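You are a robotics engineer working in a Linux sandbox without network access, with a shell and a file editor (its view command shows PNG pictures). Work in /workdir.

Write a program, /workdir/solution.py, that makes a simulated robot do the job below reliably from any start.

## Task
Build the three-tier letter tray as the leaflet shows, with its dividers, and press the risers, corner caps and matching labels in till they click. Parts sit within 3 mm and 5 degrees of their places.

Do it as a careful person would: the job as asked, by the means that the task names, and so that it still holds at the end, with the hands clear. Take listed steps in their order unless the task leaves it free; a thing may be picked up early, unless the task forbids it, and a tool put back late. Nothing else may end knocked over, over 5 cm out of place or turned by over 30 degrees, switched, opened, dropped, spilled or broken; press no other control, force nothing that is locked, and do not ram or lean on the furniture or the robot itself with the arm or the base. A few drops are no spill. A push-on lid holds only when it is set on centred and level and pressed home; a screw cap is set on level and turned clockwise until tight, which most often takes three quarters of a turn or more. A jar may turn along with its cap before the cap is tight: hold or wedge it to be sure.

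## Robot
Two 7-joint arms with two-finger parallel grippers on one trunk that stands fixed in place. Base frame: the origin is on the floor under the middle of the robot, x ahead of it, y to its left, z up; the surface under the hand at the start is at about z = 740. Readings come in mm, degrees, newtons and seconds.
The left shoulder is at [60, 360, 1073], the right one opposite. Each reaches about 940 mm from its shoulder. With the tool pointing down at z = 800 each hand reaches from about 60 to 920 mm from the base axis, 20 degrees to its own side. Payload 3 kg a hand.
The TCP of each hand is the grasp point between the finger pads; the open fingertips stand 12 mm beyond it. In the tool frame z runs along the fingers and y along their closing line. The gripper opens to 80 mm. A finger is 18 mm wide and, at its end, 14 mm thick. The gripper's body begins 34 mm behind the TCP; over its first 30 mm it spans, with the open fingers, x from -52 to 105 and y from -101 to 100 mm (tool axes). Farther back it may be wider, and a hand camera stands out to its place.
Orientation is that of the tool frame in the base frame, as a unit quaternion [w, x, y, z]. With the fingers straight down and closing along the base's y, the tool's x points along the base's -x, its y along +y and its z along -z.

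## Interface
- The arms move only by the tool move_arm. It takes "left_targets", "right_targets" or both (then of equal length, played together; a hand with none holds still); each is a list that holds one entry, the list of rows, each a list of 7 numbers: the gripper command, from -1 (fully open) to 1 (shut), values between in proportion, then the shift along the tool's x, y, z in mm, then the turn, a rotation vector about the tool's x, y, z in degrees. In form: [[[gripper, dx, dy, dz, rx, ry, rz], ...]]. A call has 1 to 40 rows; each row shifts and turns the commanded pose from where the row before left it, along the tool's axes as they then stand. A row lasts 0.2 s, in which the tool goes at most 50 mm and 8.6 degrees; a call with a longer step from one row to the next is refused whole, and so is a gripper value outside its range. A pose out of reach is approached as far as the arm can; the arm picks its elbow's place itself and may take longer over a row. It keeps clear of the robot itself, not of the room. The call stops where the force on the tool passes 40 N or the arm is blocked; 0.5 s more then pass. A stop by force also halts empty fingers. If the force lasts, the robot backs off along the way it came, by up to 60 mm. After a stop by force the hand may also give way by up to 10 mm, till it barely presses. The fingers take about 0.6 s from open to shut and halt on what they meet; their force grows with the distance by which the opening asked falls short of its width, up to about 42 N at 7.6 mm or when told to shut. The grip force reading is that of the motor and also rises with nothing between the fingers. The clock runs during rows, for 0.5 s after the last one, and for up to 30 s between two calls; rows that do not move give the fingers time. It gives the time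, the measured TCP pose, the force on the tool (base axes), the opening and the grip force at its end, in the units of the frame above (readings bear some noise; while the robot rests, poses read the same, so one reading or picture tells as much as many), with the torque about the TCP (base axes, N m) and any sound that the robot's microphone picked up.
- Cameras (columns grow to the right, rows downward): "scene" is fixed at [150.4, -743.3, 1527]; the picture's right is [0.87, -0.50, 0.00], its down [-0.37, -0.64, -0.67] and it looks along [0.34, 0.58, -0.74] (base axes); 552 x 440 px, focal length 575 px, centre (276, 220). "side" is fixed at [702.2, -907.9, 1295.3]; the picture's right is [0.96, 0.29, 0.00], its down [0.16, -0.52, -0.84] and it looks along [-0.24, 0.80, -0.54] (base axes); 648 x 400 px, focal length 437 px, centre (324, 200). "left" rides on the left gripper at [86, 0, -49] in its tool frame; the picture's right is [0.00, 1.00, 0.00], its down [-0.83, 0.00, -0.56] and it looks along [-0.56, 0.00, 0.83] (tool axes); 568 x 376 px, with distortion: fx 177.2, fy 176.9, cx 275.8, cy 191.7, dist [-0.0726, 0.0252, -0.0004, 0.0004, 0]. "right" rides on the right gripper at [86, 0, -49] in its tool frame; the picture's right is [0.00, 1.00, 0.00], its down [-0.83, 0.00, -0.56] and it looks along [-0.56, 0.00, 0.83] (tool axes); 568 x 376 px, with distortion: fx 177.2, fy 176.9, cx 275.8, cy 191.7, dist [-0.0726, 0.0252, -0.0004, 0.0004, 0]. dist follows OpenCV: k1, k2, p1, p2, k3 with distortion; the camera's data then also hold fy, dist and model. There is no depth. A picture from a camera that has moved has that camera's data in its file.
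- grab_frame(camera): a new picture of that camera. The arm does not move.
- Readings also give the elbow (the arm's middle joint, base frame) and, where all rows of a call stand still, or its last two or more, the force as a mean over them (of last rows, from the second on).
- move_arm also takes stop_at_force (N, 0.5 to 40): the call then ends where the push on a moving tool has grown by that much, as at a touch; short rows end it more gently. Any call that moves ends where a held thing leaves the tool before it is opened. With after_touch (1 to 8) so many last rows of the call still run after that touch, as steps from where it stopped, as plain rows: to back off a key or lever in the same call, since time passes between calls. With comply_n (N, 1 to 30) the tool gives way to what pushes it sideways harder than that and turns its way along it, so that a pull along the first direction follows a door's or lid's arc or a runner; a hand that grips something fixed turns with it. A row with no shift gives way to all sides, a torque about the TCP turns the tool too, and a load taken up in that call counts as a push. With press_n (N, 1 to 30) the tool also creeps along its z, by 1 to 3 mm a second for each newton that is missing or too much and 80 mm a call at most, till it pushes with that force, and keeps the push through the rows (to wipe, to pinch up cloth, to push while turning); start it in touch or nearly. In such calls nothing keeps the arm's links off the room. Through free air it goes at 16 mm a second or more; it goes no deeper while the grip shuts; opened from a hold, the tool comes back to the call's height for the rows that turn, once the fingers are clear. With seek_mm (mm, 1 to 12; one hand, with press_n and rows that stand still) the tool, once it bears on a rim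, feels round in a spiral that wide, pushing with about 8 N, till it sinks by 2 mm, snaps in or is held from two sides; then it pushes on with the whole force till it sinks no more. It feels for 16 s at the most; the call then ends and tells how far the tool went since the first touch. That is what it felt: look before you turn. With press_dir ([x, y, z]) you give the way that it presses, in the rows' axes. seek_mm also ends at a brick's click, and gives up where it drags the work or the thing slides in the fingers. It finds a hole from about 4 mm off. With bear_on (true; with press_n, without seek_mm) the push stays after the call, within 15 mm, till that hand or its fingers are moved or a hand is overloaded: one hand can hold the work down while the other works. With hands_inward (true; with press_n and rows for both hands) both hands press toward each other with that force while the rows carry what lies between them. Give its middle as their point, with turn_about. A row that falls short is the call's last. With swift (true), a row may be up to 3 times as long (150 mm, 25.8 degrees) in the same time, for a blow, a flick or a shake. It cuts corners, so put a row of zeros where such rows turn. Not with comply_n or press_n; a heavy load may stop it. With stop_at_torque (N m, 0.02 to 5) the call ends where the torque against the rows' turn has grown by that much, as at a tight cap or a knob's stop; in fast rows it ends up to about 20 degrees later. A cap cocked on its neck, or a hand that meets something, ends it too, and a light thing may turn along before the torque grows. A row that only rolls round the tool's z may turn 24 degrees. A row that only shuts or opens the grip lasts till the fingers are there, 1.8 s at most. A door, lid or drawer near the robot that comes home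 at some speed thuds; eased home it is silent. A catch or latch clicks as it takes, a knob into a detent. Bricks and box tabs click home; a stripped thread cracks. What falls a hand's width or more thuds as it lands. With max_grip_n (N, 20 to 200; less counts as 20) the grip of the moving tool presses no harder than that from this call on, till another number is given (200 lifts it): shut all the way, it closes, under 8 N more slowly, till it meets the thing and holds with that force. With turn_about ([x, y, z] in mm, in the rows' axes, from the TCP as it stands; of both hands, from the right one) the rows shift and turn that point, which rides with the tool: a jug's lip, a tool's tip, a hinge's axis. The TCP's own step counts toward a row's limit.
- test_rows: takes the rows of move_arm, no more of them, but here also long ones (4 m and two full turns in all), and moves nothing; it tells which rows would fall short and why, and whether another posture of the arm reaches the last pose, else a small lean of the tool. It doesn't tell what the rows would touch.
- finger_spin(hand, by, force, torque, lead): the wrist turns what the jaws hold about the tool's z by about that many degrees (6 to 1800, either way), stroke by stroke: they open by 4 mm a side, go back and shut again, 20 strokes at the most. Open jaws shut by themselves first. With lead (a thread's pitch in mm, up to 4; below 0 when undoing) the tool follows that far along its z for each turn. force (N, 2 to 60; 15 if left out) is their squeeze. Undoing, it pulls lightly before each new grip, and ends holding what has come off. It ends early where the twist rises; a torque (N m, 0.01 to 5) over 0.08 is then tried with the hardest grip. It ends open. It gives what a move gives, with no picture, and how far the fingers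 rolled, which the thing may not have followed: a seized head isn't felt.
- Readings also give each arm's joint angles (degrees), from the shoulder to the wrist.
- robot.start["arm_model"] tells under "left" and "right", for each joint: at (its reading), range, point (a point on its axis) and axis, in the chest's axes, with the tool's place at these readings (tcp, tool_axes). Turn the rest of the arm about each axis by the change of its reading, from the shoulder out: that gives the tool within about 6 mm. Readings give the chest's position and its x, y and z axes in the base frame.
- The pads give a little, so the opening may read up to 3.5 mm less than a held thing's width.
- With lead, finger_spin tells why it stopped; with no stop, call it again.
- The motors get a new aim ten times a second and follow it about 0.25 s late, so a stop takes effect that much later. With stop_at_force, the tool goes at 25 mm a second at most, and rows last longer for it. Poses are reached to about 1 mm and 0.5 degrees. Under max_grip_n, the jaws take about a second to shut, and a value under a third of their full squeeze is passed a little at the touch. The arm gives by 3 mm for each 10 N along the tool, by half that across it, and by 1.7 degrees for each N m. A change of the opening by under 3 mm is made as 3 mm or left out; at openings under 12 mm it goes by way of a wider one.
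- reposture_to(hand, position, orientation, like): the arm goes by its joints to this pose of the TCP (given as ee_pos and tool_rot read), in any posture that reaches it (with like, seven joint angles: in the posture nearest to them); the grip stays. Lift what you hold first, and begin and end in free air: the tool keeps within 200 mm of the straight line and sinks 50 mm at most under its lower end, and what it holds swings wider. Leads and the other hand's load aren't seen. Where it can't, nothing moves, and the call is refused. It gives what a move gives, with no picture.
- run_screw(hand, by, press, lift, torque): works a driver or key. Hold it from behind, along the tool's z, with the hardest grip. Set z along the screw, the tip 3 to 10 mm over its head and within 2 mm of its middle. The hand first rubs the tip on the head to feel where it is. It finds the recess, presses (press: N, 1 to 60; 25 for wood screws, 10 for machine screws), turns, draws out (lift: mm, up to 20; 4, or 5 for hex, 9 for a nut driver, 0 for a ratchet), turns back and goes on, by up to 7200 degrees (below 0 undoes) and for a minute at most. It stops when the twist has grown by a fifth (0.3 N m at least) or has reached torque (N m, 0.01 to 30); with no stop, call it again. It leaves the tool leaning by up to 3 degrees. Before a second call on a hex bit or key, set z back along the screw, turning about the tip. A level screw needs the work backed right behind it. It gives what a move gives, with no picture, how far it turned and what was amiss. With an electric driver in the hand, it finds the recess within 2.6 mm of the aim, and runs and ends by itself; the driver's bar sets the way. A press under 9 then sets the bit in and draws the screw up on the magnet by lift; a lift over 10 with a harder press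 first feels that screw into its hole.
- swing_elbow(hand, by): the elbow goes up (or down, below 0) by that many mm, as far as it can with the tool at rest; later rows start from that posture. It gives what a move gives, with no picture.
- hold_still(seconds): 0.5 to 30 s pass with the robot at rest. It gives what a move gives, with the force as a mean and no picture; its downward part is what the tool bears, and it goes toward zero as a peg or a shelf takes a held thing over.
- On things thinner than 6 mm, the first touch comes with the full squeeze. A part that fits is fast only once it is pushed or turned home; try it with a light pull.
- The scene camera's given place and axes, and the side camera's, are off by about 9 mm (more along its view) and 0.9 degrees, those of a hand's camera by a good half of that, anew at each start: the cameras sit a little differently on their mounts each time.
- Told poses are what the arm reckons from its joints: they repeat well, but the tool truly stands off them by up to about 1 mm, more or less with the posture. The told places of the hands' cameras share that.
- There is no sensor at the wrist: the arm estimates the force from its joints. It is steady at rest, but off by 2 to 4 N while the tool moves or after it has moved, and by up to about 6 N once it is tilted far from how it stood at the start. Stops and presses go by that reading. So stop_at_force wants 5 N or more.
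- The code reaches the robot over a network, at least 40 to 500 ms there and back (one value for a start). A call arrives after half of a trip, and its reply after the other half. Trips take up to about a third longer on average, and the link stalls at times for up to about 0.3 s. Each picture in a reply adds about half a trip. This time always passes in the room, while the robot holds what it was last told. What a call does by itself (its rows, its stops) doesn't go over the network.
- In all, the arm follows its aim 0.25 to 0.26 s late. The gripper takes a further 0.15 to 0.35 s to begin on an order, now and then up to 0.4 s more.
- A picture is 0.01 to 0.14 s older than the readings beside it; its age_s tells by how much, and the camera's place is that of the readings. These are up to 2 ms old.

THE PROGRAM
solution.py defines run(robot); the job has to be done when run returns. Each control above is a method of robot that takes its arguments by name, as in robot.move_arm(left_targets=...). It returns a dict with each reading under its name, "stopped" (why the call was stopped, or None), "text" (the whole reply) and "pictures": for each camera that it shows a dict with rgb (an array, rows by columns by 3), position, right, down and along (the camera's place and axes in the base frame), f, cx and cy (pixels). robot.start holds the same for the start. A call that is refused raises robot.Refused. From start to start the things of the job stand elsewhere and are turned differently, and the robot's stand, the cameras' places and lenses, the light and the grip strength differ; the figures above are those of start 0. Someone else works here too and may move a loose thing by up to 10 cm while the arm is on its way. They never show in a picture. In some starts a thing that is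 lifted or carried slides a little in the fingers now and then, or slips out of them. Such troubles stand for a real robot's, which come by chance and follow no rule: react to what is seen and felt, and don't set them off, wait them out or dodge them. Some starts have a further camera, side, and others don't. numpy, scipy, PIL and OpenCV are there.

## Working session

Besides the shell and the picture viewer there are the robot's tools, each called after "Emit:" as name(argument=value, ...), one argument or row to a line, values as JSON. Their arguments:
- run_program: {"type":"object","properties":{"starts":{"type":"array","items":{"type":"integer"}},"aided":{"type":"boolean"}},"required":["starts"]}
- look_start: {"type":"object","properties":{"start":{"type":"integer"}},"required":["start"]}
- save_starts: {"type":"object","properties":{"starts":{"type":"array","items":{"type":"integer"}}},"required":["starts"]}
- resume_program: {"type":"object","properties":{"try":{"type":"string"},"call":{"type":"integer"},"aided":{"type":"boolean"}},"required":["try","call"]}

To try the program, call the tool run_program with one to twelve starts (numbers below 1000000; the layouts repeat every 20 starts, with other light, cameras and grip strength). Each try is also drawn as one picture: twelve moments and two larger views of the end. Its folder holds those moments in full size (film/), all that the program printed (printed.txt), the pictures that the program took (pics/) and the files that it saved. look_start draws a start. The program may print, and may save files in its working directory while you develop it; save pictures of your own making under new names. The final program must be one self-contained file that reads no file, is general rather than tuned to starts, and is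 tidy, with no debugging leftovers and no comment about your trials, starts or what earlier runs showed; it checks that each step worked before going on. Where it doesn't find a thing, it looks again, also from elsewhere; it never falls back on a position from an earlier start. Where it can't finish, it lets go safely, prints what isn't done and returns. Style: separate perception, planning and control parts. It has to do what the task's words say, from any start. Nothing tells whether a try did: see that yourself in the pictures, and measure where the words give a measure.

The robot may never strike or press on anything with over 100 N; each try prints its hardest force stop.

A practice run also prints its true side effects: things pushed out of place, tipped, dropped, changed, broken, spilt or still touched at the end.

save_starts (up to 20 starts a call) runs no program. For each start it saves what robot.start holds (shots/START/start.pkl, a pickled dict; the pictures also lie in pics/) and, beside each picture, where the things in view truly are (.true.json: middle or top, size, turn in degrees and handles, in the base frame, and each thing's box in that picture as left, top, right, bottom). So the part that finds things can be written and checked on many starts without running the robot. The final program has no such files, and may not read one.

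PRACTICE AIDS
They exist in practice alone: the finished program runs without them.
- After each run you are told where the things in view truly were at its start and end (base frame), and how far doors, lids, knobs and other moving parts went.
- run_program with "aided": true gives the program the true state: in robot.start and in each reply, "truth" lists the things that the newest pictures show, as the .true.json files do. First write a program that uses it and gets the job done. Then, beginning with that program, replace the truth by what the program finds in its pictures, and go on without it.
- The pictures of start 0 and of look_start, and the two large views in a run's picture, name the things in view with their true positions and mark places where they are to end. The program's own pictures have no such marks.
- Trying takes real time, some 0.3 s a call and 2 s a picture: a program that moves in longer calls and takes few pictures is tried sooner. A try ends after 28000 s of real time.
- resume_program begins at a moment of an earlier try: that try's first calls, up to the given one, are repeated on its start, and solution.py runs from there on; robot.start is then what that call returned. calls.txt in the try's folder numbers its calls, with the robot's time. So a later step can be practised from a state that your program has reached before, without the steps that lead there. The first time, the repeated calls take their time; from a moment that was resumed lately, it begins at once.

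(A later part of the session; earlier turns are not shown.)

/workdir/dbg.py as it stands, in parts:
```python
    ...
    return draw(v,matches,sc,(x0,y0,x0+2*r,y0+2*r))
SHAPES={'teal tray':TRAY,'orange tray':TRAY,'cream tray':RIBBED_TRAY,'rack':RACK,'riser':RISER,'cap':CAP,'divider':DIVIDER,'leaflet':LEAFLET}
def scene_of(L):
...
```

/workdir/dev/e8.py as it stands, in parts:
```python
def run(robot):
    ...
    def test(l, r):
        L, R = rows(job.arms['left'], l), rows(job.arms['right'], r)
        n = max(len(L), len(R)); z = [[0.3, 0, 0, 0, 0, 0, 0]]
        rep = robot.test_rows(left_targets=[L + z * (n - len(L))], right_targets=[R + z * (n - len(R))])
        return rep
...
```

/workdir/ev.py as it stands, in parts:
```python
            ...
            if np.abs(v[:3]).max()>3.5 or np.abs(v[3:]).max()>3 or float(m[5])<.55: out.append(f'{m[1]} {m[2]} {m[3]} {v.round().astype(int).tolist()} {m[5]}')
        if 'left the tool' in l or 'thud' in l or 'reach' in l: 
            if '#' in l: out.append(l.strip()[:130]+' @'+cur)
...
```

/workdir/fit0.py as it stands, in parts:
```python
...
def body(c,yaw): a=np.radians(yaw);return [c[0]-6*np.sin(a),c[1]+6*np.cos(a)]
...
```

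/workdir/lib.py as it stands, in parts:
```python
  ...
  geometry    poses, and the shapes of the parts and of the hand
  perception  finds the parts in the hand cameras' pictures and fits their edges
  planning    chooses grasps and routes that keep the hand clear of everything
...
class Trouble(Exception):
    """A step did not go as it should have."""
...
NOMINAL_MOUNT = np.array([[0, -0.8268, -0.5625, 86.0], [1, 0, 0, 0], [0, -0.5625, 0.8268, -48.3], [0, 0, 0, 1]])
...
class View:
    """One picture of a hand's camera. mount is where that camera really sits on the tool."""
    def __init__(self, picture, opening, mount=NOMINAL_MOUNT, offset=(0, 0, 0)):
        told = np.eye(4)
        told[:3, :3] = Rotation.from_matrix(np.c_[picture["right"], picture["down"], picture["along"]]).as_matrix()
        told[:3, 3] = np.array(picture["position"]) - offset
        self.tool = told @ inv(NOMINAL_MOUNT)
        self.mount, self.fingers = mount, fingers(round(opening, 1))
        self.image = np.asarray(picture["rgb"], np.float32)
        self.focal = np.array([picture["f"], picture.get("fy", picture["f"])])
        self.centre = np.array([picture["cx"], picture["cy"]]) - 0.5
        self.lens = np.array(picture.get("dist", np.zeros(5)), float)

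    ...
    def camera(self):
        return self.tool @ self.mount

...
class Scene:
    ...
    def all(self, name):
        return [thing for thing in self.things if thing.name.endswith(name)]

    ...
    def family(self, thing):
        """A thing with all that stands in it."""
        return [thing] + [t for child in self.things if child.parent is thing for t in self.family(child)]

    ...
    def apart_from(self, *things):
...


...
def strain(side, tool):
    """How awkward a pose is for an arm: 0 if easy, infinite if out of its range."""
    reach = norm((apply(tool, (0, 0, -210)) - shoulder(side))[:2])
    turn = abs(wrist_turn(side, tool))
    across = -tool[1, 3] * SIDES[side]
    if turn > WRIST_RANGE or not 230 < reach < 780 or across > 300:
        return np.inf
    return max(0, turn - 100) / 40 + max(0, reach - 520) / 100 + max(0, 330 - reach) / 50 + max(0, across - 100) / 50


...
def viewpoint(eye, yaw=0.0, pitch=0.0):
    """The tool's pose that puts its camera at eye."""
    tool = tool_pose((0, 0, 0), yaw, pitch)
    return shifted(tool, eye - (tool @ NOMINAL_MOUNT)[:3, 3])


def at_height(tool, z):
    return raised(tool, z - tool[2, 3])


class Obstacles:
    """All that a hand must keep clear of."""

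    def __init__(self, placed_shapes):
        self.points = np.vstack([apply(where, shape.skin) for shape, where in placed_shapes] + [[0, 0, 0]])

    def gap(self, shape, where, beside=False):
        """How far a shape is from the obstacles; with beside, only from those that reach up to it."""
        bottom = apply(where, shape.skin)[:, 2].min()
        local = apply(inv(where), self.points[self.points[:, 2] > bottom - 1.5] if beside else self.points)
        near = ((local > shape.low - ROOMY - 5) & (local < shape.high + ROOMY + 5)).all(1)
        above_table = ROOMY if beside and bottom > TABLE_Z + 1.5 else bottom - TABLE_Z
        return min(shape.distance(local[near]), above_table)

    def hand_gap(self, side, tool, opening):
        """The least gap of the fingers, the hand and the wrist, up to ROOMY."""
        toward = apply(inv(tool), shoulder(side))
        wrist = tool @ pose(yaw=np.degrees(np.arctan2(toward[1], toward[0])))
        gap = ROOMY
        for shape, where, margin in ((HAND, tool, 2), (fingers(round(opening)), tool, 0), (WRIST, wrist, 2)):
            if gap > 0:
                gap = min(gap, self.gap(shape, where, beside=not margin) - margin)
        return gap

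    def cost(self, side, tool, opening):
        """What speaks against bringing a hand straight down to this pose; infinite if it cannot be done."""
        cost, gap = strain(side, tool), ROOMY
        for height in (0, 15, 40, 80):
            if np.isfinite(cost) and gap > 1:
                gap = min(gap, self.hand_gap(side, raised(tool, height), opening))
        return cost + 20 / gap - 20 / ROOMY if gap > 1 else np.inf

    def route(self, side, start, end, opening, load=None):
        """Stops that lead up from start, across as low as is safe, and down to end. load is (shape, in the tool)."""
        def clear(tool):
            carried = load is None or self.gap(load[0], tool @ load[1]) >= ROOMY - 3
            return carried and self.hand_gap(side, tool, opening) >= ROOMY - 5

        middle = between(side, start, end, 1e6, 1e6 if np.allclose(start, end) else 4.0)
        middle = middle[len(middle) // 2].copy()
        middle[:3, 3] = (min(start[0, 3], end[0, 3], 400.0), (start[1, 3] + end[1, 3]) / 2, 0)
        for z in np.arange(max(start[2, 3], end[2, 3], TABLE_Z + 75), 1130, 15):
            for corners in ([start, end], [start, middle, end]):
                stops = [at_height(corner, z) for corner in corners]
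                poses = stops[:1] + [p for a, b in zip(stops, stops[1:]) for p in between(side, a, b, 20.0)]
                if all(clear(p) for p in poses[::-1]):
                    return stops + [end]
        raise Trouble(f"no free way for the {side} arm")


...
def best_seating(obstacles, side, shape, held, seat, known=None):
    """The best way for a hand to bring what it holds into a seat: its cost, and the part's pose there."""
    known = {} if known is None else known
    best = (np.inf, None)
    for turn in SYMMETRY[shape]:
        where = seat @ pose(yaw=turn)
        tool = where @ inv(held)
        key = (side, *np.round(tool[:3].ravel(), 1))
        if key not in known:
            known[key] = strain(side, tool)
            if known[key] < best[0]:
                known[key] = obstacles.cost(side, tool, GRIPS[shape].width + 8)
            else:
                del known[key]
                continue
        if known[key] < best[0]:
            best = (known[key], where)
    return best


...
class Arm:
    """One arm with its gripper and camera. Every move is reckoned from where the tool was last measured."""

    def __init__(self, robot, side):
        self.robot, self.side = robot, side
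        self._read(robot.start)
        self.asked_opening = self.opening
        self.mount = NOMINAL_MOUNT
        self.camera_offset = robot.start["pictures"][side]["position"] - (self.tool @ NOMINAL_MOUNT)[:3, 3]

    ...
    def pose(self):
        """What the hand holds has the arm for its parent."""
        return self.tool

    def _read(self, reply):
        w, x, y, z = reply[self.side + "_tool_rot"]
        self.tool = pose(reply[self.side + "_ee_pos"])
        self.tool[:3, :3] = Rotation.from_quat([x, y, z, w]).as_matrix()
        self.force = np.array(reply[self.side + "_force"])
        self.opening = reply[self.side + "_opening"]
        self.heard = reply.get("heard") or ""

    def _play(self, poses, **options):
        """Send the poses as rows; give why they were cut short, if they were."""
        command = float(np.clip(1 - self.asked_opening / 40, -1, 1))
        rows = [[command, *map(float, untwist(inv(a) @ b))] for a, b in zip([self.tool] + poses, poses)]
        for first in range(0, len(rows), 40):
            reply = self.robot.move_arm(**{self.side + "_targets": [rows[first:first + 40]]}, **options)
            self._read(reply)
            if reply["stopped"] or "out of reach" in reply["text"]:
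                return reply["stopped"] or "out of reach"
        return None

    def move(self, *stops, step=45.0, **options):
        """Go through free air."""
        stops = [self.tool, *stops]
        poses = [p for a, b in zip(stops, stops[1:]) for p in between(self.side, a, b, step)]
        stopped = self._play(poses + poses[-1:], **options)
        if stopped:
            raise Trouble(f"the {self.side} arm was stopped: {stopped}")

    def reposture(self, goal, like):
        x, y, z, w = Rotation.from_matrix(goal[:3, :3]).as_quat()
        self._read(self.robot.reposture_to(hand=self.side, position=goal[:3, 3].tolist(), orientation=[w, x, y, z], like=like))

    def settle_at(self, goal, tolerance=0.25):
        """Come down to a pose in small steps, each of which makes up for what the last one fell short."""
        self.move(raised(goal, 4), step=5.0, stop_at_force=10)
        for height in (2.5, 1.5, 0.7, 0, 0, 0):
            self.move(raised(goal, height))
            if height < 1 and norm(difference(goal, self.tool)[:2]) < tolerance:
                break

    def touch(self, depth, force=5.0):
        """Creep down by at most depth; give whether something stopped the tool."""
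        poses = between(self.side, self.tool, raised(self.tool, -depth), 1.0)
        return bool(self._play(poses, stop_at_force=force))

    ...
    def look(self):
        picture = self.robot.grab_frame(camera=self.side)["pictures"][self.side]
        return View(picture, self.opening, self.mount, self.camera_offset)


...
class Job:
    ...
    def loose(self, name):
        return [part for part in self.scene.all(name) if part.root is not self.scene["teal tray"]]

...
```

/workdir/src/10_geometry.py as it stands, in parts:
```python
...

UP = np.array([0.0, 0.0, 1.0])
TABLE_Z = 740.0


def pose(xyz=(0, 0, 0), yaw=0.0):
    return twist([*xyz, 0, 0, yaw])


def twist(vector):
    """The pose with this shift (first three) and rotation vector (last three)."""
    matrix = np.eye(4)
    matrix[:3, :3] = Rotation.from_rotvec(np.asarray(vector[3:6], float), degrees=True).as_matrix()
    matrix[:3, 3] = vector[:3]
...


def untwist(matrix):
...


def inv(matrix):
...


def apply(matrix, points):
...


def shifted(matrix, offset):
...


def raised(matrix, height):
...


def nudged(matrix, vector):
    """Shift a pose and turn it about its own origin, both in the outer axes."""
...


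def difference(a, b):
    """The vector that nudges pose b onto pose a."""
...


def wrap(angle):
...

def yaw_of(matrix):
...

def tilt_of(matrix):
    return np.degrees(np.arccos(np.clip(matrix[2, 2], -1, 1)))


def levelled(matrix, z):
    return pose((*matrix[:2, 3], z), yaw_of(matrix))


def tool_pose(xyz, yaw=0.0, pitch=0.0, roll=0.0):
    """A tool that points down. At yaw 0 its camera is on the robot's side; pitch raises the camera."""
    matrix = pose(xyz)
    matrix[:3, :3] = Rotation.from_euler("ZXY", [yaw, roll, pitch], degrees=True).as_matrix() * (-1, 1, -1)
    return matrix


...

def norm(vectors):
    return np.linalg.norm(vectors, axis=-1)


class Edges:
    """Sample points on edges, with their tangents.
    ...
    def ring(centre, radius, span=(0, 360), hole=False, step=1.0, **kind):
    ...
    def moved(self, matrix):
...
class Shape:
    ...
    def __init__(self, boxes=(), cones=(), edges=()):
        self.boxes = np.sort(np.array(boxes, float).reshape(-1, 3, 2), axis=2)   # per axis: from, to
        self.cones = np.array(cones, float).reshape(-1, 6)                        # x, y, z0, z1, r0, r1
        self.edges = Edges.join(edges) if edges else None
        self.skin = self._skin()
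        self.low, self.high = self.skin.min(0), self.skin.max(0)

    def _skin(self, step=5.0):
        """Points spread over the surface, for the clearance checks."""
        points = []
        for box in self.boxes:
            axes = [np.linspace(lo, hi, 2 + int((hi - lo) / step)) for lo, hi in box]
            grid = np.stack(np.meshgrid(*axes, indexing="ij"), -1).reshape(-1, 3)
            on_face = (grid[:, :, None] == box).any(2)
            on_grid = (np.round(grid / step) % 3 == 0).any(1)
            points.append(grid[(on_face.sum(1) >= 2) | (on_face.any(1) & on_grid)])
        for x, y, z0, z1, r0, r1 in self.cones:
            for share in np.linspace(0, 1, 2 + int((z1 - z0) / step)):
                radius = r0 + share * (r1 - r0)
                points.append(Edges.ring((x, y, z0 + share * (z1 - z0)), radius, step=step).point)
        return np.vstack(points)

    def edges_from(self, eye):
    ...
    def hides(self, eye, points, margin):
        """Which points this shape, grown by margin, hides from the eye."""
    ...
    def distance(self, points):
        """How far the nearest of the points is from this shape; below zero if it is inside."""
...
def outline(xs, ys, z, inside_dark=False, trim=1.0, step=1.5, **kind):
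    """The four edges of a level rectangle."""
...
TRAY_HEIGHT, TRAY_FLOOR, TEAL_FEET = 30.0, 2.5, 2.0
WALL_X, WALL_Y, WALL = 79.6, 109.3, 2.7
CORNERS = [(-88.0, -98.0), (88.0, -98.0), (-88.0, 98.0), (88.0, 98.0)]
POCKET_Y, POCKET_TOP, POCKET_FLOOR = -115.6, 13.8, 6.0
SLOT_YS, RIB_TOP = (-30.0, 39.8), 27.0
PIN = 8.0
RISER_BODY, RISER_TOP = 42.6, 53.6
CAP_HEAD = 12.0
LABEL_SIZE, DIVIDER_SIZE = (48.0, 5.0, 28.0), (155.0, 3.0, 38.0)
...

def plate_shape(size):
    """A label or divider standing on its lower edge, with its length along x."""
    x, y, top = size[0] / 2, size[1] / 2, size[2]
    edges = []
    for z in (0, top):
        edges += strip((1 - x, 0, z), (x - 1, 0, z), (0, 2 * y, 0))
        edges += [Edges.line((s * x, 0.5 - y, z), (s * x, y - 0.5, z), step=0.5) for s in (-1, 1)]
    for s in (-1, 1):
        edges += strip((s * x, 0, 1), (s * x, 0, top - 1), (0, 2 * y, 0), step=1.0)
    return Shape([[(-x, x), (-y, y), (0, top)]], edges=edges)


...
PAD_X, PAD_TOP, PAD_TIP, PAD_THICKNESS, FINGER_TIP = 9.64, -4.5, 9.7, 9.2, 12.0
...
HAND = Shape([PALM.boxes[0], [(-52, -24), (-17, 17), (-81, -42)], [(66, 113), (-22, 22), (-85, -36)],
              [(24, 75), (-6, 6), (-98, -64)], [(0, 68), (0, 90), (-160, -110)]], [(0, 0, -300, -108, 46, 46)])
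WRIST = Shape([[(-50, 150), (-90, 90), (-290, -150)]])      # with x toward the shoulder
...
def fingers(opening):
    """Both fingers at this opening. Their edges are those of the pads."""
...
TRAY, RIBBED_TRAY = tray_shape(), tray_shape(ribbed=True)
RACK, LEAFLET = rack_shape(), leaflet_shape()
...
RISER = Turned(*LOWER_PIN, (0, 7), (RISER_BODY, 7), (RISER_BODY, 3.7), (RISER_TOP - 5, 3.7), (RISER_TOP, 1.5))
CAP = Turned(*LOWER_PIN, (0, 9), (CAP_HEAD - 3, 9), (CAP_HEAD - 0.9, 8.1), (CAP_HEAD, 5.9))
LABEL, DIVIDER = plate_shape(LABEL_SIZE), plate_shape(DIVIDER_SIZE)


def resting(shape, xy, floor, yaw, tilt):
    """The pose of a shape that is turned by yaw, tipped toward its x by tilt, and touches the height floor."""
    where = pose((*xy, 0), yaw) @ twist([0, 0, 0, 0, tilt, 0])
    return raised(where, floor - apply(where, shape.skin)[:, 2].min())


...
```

```bash
cd /workdir && cp -r src src_v1 && python - <<'E'
import re
p='src/10_geometry.py'; s=open(p).read()
a=s.index('def tool_pose('); b=s.index('def norm(')
s=s[:a]+'''def tool_pose(xyz, yaw=0.0, pitch=0.0):
    """A tool that points down. At yaw 0 its camera is on the robot's side; pitch raises the camera."""
    return pose(xyz, yaw) @ pitched(pitch + 180)


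def heading(tool):
    """The yaw that a tool would have if it were tipped straight down."""
    return np.degrees(np.arctan2(-tool[1, 0] - tool[0, 1], tool[1, 1] - tool[0, 0]))


def lean(tool):
    """The rotation vector by which a tool is tipped from pointing straight down."""
    axis = np.array([tool[1, 2], -tool[0, 2], 0.0])
    return axis / (norm(axis) + 1e-9) * np.degrees(np.arctan2(norm(axis), -tool[2, 2]))


'''+s[b:]
s=s.replace('''def pose(xyz=(0, 0, 0), yaw=0.0):
    return twist([*xyz, 0, 0, yaw])
''','''def pose(xyz=(0, 0, 0), yaw=0.0):
    c, s = np.cos(np.radians(yaw)), np.sin(np.radians(yaw))
    return np.array([[c, -s, 0, xyz[0]], [s, c, 0, xyz[1]], [0, 0, 1, xyz[2]], [0, 0, 0, 1]])


def pitched(angle):
    return twist([0, 0, 0, 0, angle, 0])
''')
s=s.replace('''UP = np.array([0.0, 0.0, 1.0])
''','''UP = np.array([0.0, 0.0, 1.0])
SELF = np.eye(4)
''')
s=s.replace('''def tilt_of(matrix):''','''def at_height(matrix, z):
    return raised(matrix, z - matrix[2, 3])


def tilt_of(matrix):''')
s=s.replace('''def levelled(matrix, z):
    return pose((*matrix[:2, 3], z), yaw_of(matrix))
''','''def levelled(matrix, z):
    return pose((*matrix[:2, 3], z), yaw_of(matrix))
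''')
s=s.replace('''        self.skin = self._skin()
        self.low, self.high = self.skin.min(0), self.skin.max(0)

    def _skin(self, step=5.0):
        """Points spread over the surface, for the clearance checks."""
        points = []
''','''        self.wires, self.skin = self._surface()
        self.low, self.high = self.skin.min(0), self.skin.max(0)
        self.middle = (self.low + self.high) / 2

    def _surface(self, step=5.0):
        """Points along the creases and round sides, and points spread over the whole surface."""
        wires, faces = [], []
''')
s=s.replace('''            points.append(grid[(on_face.sum(1) >= 2) | (on_face.any(1) & on_grid)])
''','''            wires.append(grid[on_face.sum(1) >= 2])
            faces.append(grid[(on_face.sum(1) == 1) & on_grid])
''')
s=s.replace('''                points.append(Edges.ring((x, y, z0 + share * (z1 - z0)), radius, step=step).point)
        return np.vstack(points)
''','''                wires.append(Edges.ring((x, y, z0 + share * (z1 - z0)), radius, step=min(step, radius)).point)
        return np.vstack(wires), np.vstack(wires + faces)
''')
s=s.replace('RISER_BODY, RISER_TOP = 42.6, 53.6','RISER_BODY, RISER_TOP = 42.0, 53.8')
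s=s.replace('''def plate_shape(size):
    """A label or divider standing on its lower edge, with its length along x."""
    x, y, top = size[0] / 2, size[1] / 2, size[2]
    edges = []
''','''def plate_shape(size, panel=()):
    """A label or divider standing on its lower edge, with its length along x. panel is drawn on both faces."""
    x, y, top = size[0] / 2, size[1] / 2, size[2]
    edges = [edge.moved(twist([0, s * y, 0, 90, 0, 0])) for edge in panel for s in (-1, 1)]
''')
s=s.replace('''LABEL, DIVIDER = plate_shape(LABEL_SIZE), plate_shape(DIVIDER_SIZE)
''','''LABEL = plate_shape(LABEL_SIZE, outline((-20.5, 20.5), (10.5, 25.6), 0, weight=0.4))
DIVIDER = plate_shape(DIVIDER_SIZE)
TRAYS = (TRAY, RIBBED_TRAY)
''')
a=s.index('def resting(')
s=s[:a]+'''def lowest(shape, where):
    return apply(where, shape.wires)[:, 2].min()


def resting(shape, turned, xy, floor):
    """The pose of a shape that is turned like this, has its middle over xy and touches the height floor."""
    where = shifted(turned, (*(xy - apply(turned, shape.middle)[:2]), 0))
    return raised(where, floor - lowest(shape, where))


class Thing:
    """Something on the table. Its pose is kept relative to whatever it stands in or is held by."""

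    def __init__(self, name, shape, local, parent=None):
        self.name, self.shape, self.local, self.parent = name, shape, local, parent
        self.fitted = False             # it is in its place in the letter tray
        self.sure = True                # it has not moved since it was last seen
        self.row = None                 # of a rack: the y of its holes

    @property
    def pose(self):
        return self.local if self.parent is None else self.parent.pose @ self.local

    @pose.setter
    def pose(self, value):
        self.local = value if self.parent is None else inv(self.parent.pose) @ value

    @property
    def middle(self):
        return apply(self.pose, self.shape.middle)

    @property
    def root(self):
        return self.parent.root if isinstance(self.parent, Thing) else self

    def attach(self, parent, local=None):
        world = self.pose
        self.parent = parent
        if local is None:
            self.pose = world
        else:
            self.local = local
'''
open(p,'w').write(s)
E
cat > src/40_planning.py <<'E'


# ======================================================================== planning

SIDES = {"left": 1, "right": -1}
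OPPOSITE = {"left": "right", "right": "left"}
WRIST_RANGE, STEEPEST = 150.0, 55.0
ROOMY = 15.0                # a gap beyond this is as good as any
JAW_ROOM = 12.0             # how much wider than a part the jaws stand before and after they hold it

# The leaflet's steps, part by part: which part goes into which tray, and where.
Step = collections.namedtuple("Step", "name tray seat")


def tier(colour, corner_part):
    return ([Step(colour + " label", colour + " tray", pose((0, POCKET_Y, POCKET_FLOOR)))]
            + [Step(corner_part, colour + " tray", pose((*corner, TRAY_HEIGHT))) for corner in CORNERS])


ON_RISERS = pose((0, 0, TRAY_HEIGHT + RISER_BODY))
STEPS = [*tier("teal", "riser"), Step("orange tray", "teal tray", ON_RISERS),
         *tier("orange", "riser"), Step("cream tray", "orange tray", ON_RISERS),
         *tier("cream", "cap"), *(Step("divider", "cream tray", pose((0, y, TRAY_FLOOR))) for y in SLOT_YS)]


def shoulder(side):
    return np.array([60.0, 360.0 * SIDES[side], 1073.0])


def wrist_of(tool):
    return tool[:3, 3] - 210 * tool[:3, 2]


def wrist_middle(side, tool):
    """The heading that a tool in this place has when the wrist is in the middle of its range."""
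    x, y, _ = wrist_of(tool) - shoulder(side)
    return np.degrees(np.arctan2(y, x)) - 45.0 * SIDES[side]


def wrist_turn(side, tool):
    return wrap(heading(tool) - wrist_middle(side, tool))


def strain(side, tool):
    """How awkward a pose is for an arm: 0 if easy, infinite if out of its range."""
    reach = norm((wrist_of(tool) - shoulder(side))[:2])
    turn = abs(wrist_turn(side, tool))
    across = -tool[1, 3] * SIDES[side]
    if turn > WRIST_RANGE or not 230 < reach < 780 or across > 300:
        return np.inf
    return max(0, turn - 100) / 40 + max(0, reach - 520) / 100 + max(0, 330 - reach) / 50 + max(0, across - 100) / 50


def work_strain(side, tool):
    """The same for a pose in which a part is taken up or pushed home, which goes best with the tool upright."""
    tilt = norm(lean(tool))
    return strain(side, tool) + tilt / 10 if tilt < STEEPEST else np.inf


def between(side, stops, step, turn=8.0):
    """Poses that follow on from the first stop through the others, with the wrist going the way that it can."""
    spans = [np.r_[t[:3, 3], wrist_middle(side, t) + wrist_turn(side, t), lean(t)] for t in stops]
    poses = []
    for a, b in zip(spans, spans[1:]):
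        count = np.ceil(max(norm(b[:3] - a[:3]) / step, (abs(b[3] - a[3]) + norm(b[4:] - a[4:])) / turn, 1e-6))
        poses += [nudged(tool_pose(c[:3], c[3]), [0, 0, 0, *c[4:]]) for c in np.linspace(a, b, int(count) + 1)[1:]]
    return poses


def backed_off(tool, distance):
    return tool @ pose((0, 0, -distance))


def viewpoint(eye, yaw=0.0, pitch=20.0):
    """The tool's pose that puts its camera at eye."""
    tool = tool_pose((0, 0, 0), yaw, pitch)
    return shifted(tool, eye - (tool @ NOMINAL_MOUNT)[:3, 3])


class Obstacles:
    """All that a hand must keep clear of."""

    def __init__(self, placed_shapes):
        self.points = np.vstack([apply(where, shape.skin) for shape, where in placed_shapes] + [[0, 0, 0]])
        self.known = {}

    def gap(self, shape, where, beside=False):
        """How far a shape is from the obstacles; with beside, only from those that reach up to it."""
        bottom = lowest(shape, where)
        local = apply(inv(where), self.points[self.points[:, 2] > bottom - 0.7] if beside else self.points)
        near = ((local > shape.low - ROOMY - 5) & (local < shape.high + ROOMY + 5)).all(1)
        above_table = ROOMY if beside and bottom > TABLE_Z + 0.7 else bottom - TABLE_Z
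        return min(shape.distance(local[near]), above_table)

    def hand_gap(self, side, tool, opening):
        """The least gap of the fingers, the hand and the wrist, up to ROOMY."""
        toward = apply(inv(tool), shoulder(side))
        wrist = tool @ pose(yaw=np.degrees(np.arctan2(toward[1], toward[0])))
        gap = ROOMY
        for shape, where, margin in ((HAND, tool, 2), (fingers(round(opening)), tool, 0), (WRIST, wrist, 2)):
            if gap > 0:
                gap = min(gap, self.gap(shape, where, beside=not margin) - margin)
        return gap

    def cost(self, side, tool, opening):
        """What speaks against bringing a hand straight down to this pose; infinite if it cannot be done."""
        key = (side, round(opening), *np.round(tool[:3].ravel(), 1))
        if key not in self.known:
            cost, gap = work_strain(side, tool), ROOMY
            for height in (0, 15, 40, 80, 140):
                if np.isfinite(cost) and gap > 1:
                    gap = min(gap, self.hand_gap(side, raised(tool, height), opening))
            self.known[key] = cost + tightness(gap)
        return self.known[key]

    def clear_height(self, side, tool, opening):
        """This pose, raised if need be till the hand has room."""
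        while self.hand_gap(side, tool, opening) < ROOMY - 3:
            tool = raised(tool, 15)
        return tool

    def route(self, side, start, end, opening, load=None):
        """Stops that lead up from start, across as low as is safe, and down to end. load is (shape, in the tool)."""
        def clear(tool):
            carried = load is None or self.gap(load[0], tool @ load[1]) >= ROOMY - 3
            return carried and self.hand_gap(side, tool, opening) >= ROOMY - 5

        halfway = between(side, [start, end], 20.0)
        halfway = halfway[len(halfway) // 2]
        detour = shifted(halfway, (min(start[0, 3], end[0, 3], 400.0) - halfway[0, 3], 0, 0))
        for z in max(start[2, 3], end[2, 3], TABLE_Z + 75) + np.arange(0, 300, 15):
            for corners in ([start, end], [start, detour, end]):
                stops = [at_height(corner, z) for corner in corners]
                if all(clear(tool) for tool in between(side, stops, 20.0)[::-1] + stops[:1]):
                    return stops + [end]
        raise Trouble(f"there is no free way for the {side} arm")


def tightness(gap):
    return 20 / gap - 20 / ROOMY if gap > 1 else np.inf


# A hold is the tool's pose in a part's own frame and the opening that the jaws read there.
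# Only a hold from the top leaves the part free to go into its seat.
Hold = collections.namedtuple("Hold", "tool width cost from_top")
ALL_ROUND, ALONG, ACROSS, LEANS = range(0, 360, 15), (0, 180), (90, 270), (0, -12, 12, -24, 24)
ON_HEAD, ON_SIDE, ASKEW = [pitched(180)], [pitched(-90)], [pitched(-53)]
ON_FACE = [pose(yaw=turn) @ pitched(-90) for turn in ACROSS]


def holds(width, tips, yaws, pitches=(0,), spots=((0, 0),), rests=None, cost=0.0):
    """Holds over some spots, with the fingertips down to the height tips, on a part that stands or rests like this."""
    found = []
    for rest, spot, yaw, pitch in itertools.product(rests or [SELF], spots, yaws, pitches):
        depth = FINGER_TIP * np.cos(np.radians(pitch)) + PAD_X * abs(np.sin(np.radians(pitch)))
        found.append(Hold(rest @ tool_pose((*spot, tips + depth), yaw, pitch), width, cost, rests is None))
    return found


TRAY_HOLDS = [hold for x, side in itertools.product((-WALL_X, WALL_X), (-1, 1))
              for hold in holds(2.8, 6, [90 * side], spots=[(x, -12 * side)])]
HOLDS = {
    TRAY: TRAY_HOLDS,
    RIBBED_TRAY: TRAY_HOLDS,
    RISER: (holds(13.1, 14, ALL_ROUND, LEANS)
            + holds(13.1, -5, ALONG, LEANS, [(8, 0)], ON_SIDE)
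            + holds(13.1, -5, ALONG, LEANS, [(23, 0), (36, 0)], ON_SIDE, cost=1)
            + holds(60.0, -5, ACROSS, (0,), [(23, -4), (23, 0), (23, 4)], ON_SIDE, cost=3)),
    CAP: (holds(16.7, 2.5, ALL_ROUND, LEANS + (-36, 36))
          + holds(6.8, -7, ALONG, (0,), [(-11, 0)], ON_SIDE, cost=1)
          + holds(6.8, 1, ALL_ROUND, rests=ON_HEAD, cost=1)
          + holds(16.7, -9, ALL_ROUND, LEANS, rests=ON_HEAD)
          + holds(16.7, -6, ALONG, LEANS, [(5, 0)], ON_SIDE) + holds(19.0, -6, ACROSS, LEANS, [(2, 0)], ON_SIDE, cost=2)
          + holds(16.7, -5, ALONG, LEANS, [(5, 0)], ASKEW) + holds(19.0, -5, ACROSS, LEANS, [(4, 0)], ASKEW, cost=3)),
    LABEL: (holds(4.1, 13, ALONG, LEANS) + holds(47.0, 13, ACROSS, cost=4)
            + holds(47.0, -1.5, ALONG, (0,), [(2, 0), (6, 0), (14, 0)], ON_FACE)
            + holds(27.0, -1.5, ACROSS, (0,), [(14, 0)], ON_FACE)),
    DIVIDER: (holds(2.3, 24, ALONG, LEANS) + holds(2.3, 24, ALONG, (0,), [(-25, 0), (25, 0)], cost=2)
              + holds(37.0, -0.5, ACROSS, (0,), [(19, -58), (19, 0), (19, 58)], ON_FACE)),
}
SYMMETRY = {RISER: ALL_ROUND, CAP: ALL_ROUND, LABEL: ALONG, DIVIDER: ALONG, TRAY: (0,), RIBBED_TRAY: (0,)}

# An arm takes a part by a hold and brings it to the pose goal. There the other hand may take it over by a second hold.
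Plan = collections.namedtuple("Plan", "cost side hold goal second")


def best_seating(obstacles, side, shape, hold, seat):
    """The best way for a hand to bring what it holds into a seat: its cost, and the part's pose there."""
    best = (np.inf, None)
    for turn in SYMMETRY[shape]:
        where = seat @ pose(yaw=turn)
        if work_strain(side, where @ hold.tool) < best[0]:
            cost = obstacles.cost(side, where @ hold.tool, hold.width + JAW_ROOM)
            best = min(best, (cost, where), key=lambda entry: entry[0])
    return best


def ranked_plans(scene, part, usable, go_on):
    """Plans that begin by taking a part up, cheapest first. go_on gives the further cost, the goal and the second hold."""
    obstacles = Obstacles(scene.apart_from(*scene.family(part)))
    where, ready = part.pose, []
    options = [(hold.cost + work_strain(side, where @ hold.tool), side, hold) for hold in usable for side in SIDES]
    for least, side, hold in sorted((o for o in options if np.isfinite(o[0])), key=lambda option: option[0]):
        while ready and ready[0].cost <= least:
            yield ready.pop(0)
        cost = hold.cost + obstacles.cost(side, where @ hold.tool, hold.width + JAW_ROOM)
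        if np.isfinite(cost):
            more, goal, second = go_on(obstacles, side, hold)
            if np.isfinite(more):
                ready = sorted(ready + [Plan(cost + more, side, hold, goal, second)], key=lambda plan: plan.cost)
    yield from ready


def direct_plans(scene, part, seat):
    """Plans in which one hand brings a part to its seat."""
    return ranked_plans(scene, part, [hold for hold in HOLDS[part.shape] if hold.from_top],
                        lambda obstacles, side, hold: (*best_seating(obstacles, side, part.shape, hold, seat), None))


def meeting_pose(side, giver, taker, place):
    """The pose of a part at which two hands on it, each from its own side, lean alike."""
    half = np.arccos(np.clip(giver[:3, 2] @ taker[:3, 2], -1, 1)) / 2
    inward, down = np.array([0, -SIDES[side] * np.sin(half), 0]), -UP * np.cos(half)
    turn, _ = Rotation.align_vectors([down + inward, down - inward, (-1, 0, 1)],
                                     [giver[:3, 2], taker[:3, 2], giver[:3, 0]], [1, 1, 0.001])
    return twist([*place, *turn.as_rotvec(degrees=True)])


def handover_plans(scene, part, seat):
    """Plans for a part that lies on its side or head: one hand turns it up, the other takes it from the top."""
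    top = max(apply(thing.pose, thing.shape.high)[2] for thing in scene.things if thing.shape is not LEAFLET)
    place = (460, 0, max(top + 100, 920))
    seconds = [hold for hold in HOLDS[part.shape] if hold.from_top and norm(lean(hold.tool)) < 1
               and round(heading(hold.tool)) % 45 == 0]
    seconds += [hold._replace(tool=raised(hold.tool, 6), cost=hold.cost + 1) for hold in seconds if part.shape is not CAP]

    def go_on(obstacles, side, hold):
        best, other = (np.inf, None, None), OPPOSITE[side]
        for second in seconds:
            goal = meeting_pose(side, hold.tool, second.tool, place)
            giver, taker = goal @ hold.tool, goal @ second.tool
            cost = second.cost + strain(side, giver) + strain(other, taker)
            if cost < best[0]:
                hand = Obstacles([(HAND, giver), (fingers(round(hold.width)), giver)])
                cost += tightness(min(hand.hand_gap(other, taker, second.width + JAW_ROOM),
                                      obstacles.hand_gap(side, giver, 80), obstacles.hand_gap(other, taker, 80)))
            if cost < best[0]:
                cost += best_seating(obstacles, other, part.shape, second, seat)[0]
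                best = min(best, (cost, goal, second), key=lambda entry: entry[0])
        return best

    return ranked_plans(scene, part, [hold for hold in HOLDS[part.shape] if not hold.from_top], go_on)


def seating_plans(scene, part, seat):
    return itertools.chain(direct_plans(scene, part, seat), handover_plans(scene, part, seat))


def best_setting_down(obstacles, side, shape, hold, where, spots):
    """The best way to set what a hand holds down on one of some spots, turned as it is: its cost and pose."""
    for spot in sorted(spots, key=lambda spot: norm(spot - where[:2, 3])):
        goal = resting(shape, where, spot, TABLE_Z)
        cost = obstacles.cost(side, raised(goal @ hold.tool, 2), hold.width + JAW_ROOM)
        if np.isfinite(cost) and obstacles.gap(shape, goal, beside=True) > ROOMY - 3:
            return cost, goal
    return np.inf, None


def shifting_plans(scene, part, spots):
    """Plans that only move a part to a spot where there is more room to take it."""
    return ranked_plans(scene, part, HOLDS[part.shape], lambda obstacles, side, hold: (
        *best_setting_down(obstacles, side, part.shape, hold, part.pose, spots), None))


def foreseen(scene, part, steps):
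    """The scene as it will be when a part is first wanted, that part in it, and its seat."""
    future = scene.copy()
    for step in steps:
        if step.name == part.name:
            return future, future.things[scene.things.index(part)], future[step.tray].pose @ step.seat
        for other in future.spare(step.name)[:1]:
            other.attach(future[step.tray], step.seat)
            other.fitted = True


def close_viewpoints(obstacles, scene, part):
    """An arm and two poses from which its camera sees a part from close by and from different sides."""
    size = norm(part.shape.high - part.shape.low)
    points = apply(part.pose, part.shape.wires[::1 + len(part.shape.wires) // 12])
    options = []
    for side, yaw, height in itertools.product(SIDES, range(0, 360, 30), (0, 40, 80, 140, 200)):
        tool = tool_pose(part.middle + (50 + size / 3 + height) * UP, yaw) @ pose((-20, 0, 0))
        eye = (tool @ NOMINAL_MOUNT)[:3, 3]
        hidden = np.any([shape.hides(apply(inv(where), eye), apply(inv(where), points), 0)
                         for shape, where in scene.apart_from(part)], axis=0).mean()
        options.append((height / 40 + 10 * hidden + strain(side, tool), side, tool))
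    chosen = []
    for cost, side, tool in sorted(options, key=lambda option: option[0]):
        differs = all(side == s and abs(wrap(heading(tool) - heading(t))) > 55 for s, t in chosen)
        if differs and np.isfinite(cost) and obstacles.cost(side, tool, 80) - strain(side, tool) < 1:
            chosen.append((side, tool))
            if len(chosen) == 2:
                return side, [tool for _, tool in chosen]
    raise Trouble(f"there is no close view of the {part.name}")
E
cat > src/50_control.py <<'E'


# ========================================================================= control

GIVE = 0.3                  # mm that the arm gives for each newton


class Arm:
    """One arm with its gripper and camera. Every move is reckoned from where the tool was last measured."""

    def __init__(self, body, side, start):
        self.body, self.side = body, side
        self.read(start)
        self.asked_opening = self.opening
        self.mount = NOMINAL_MOUNT
        self.camera_offset = start["pictures"][side]["position"] - (self.tool @ NOMINAL_MOUNT)[:3, 3]
        self.hold = None
        self.clicked = False

    @property
    def pose(self):
        """What the hand holds has the arm for its parent."""
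        return self.tool

    def read(self, reply):
        w, x, y, z = reply[self.side + "_tool_rot"]
        self.tool = pose(reply[self.side + "_ee_pos"])
        self.tool[:3, :3] = Rotation.from_quat([x, y, z, w]).as_matrix()
        self.force = np.array(reply[self.side + "_force"])
        self.opening = reply[self.side + "_opening"]

    def _rows(self, poses):
        command = float(np.clip(1 - self.asked_opening / 40, -1, 1))
        return [[command, *map(float, untwist(inv(a) @ b))] for a, b in zip([self.tool] + poses, poses)]

    def _play(self, poses, **options):
        """Send the poses as rows; give whether a force cut them short."""
        rows = self._rows(poses)
        for first in range(0, len(rows), 40):
            reply = self.body.call("move_arm", **{self.side + "_targets": [rows[first:first + 40]]}, **options)
            self.clicked |= any(sound in (reply.get("heard") or "") for sound in ("snap", "click"))
            if "left the tool" in (reply["stopped"] or ""):
                raise Trouble("the part slipped out of the fingers")
            if "out of reach" in reply["text"]:
                raise Trouble(f"the {self.side} arm fell short")
            if reply["stopped"]:
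                return True
        return False

    def can_follow(self, stops):
        rows = self._rows(between(self.side, [self.tool, *stops], 200.0, 40.0))
        return "fall short" not in self.body.call("test_rows", **{self.side + "_targets": [rows[:40]]})["text"]

    def move(self, *stops, step=45.0, **options):
        """Go through free air."""
        poses = between(self.side, [self.tool, *stops], step)
        if self._play(poses + poses[-1:], **options):
            raise Trouble(f"the {self.side} hand met something")

    def reposture(self, goal, like):
        x, y, z, w = Rotation.from_matrix(goal[:3, :3]).as_quat()
        self.body.call("reposture_to", hand=self.side, position=goal[:3, 3].tolist(), orientation=[w, x, y, z], like=like)

    def settle_at(self, goal, tolerance):
        """Come down to a pose in small steps, each of which makes up for what the last one fell short."""
        self.move(raised(goal, 4), step=5.0, stop_at_force=10)
        for height in (2.5, 1.5, 0.7, 0, 0.7, 0, 0.7, 0):
            self.move(raised(goal, height))
            if height < 1 and norm(difference(goal, self.tool)[:2]) < tolerance:
                break
        return height

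    def touch(self, depth):
        """Creep down by at most depth; give whether something stopped the tool."""
        return self._play(between(self.side, [self.tool, raised(self.tool, -depth)], 1.0), stop_at_force=5.0)

    def press(self, force):
        """Push straight down and ease off again."""
        self._play([self.tool] * 10, press_n=force, press_dir=(-self.tool[2, :3]).tolist())
        self.ease_off()

    def ease_off(self, more=0.0):
        self._play([raised(self.tool, 0.9 * GIVE * max(self.force[2], 0) + more)] * 2)

    def grip(self, opening):
        self.asked_opening = opening
        self._play([self.tool])

    def look(self):
        picture = self.body.call("grab_frame", camera=self.side)["pictures"][self.side]
        return View(picture, self.opening, self.mount, self.camera_offset)


class Body:
    """Both arms, moved so that they keep clear of the scene and of each other."""

    def __init__(self, robot, scene):
        self.robot, self.scene = robot, scene
        self.arms = {side: Arm(self, side, robot.start) for side in SIDES}

    def call(self, control, **arguments):
        try:
            reply = getattr(self.robot, control)(**arguments)
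        except self.robot.Refused as refusal:
            raise Trouble(f"{control} was refused: {refusal}") from refusal
        for arm in self.arms.values():
            if arm.side + "_ee_pos" in reply:
                arm.read(reply)
        return reply

    def load(self, arm):
        return next((thing for thing in self.scene.things if thing.parent is arm), None)

    def obstacles(self, arm):
        return Obstacles([(thing.shape, thing.pose) for thing in self.scene.things if thing.root.parent is not arm])

    def travel(self, arm, goal):
        load = self.load(arm)
        arm.move(*self.obstacles(arm).route(arm.side, arm.tool, goal, max(arm.opening, arm.asked_opening),
                                            load and (load.shape, load.local)))

    def stand_aside(self, arm):
        """Leave the middle of the table. An empty hand goes back to its easiest posture; a load stays over the table."""
        side = SIDES[arm.side]
        if self.load(arm):
            self.travel(arm, shifted(arm.tool, (450, 400 * side, 1000) - arm.tool[:3, 3]))
            return
        rest = tool_pose((390, 610 * side, 1050), 35 * side)
        if norm(difference(rest, arm.tool)) > 10:
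            over = shifted(arm.tool, (np.clip(arm.tool[0, 3], 390, 560) - arm.tool[0, 3], 0, 0))
            self.travel(arm, self.obstacles(arm).clear_height(arm.side, at_height(over, max(980, over[2, 3])), 80))
            stops = [shifted(arm.tool, rest[:3, 3] - arm.tool[:3, 3])] * (norm(lean(arm.tool)) > 30) + [rest]
            if arm.can_follow(stops):
                arm.move(*stops)
            arm.reposture(rest, [-35, -20, 0, 143, 0, 57, 0])

    def free(self, side):
        """Get the other arm out of the way of this one."""
        self.stand_aside(self.arms[OPPOSITE[side]])
        return self.arms[side]

    def can_do(self, part, plan):
        """Whether the arms, standing aside, can follow a plan."""
        def over(tool):
            return at_height(tool, max(tool[2, 3] + 60, 950))

        arm, grasp, goal = self.arms[plan.side], part.pose @ plan.hold.tool, plan.goal @ plan.hold.tool
        if not arm.can_follow([at_height(grasp, arm.tool[2, 3]), grasp, over(grasp), over(goal), goal]):
            return False
        if plan.second is None:
            return True
        taking = plan.goal @ plan.second.tool
        return self.arms[OPPOSITE[plan.side]].can_follow([backed_off(taking, 150), taking])
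E
```

```text
(no output)
```

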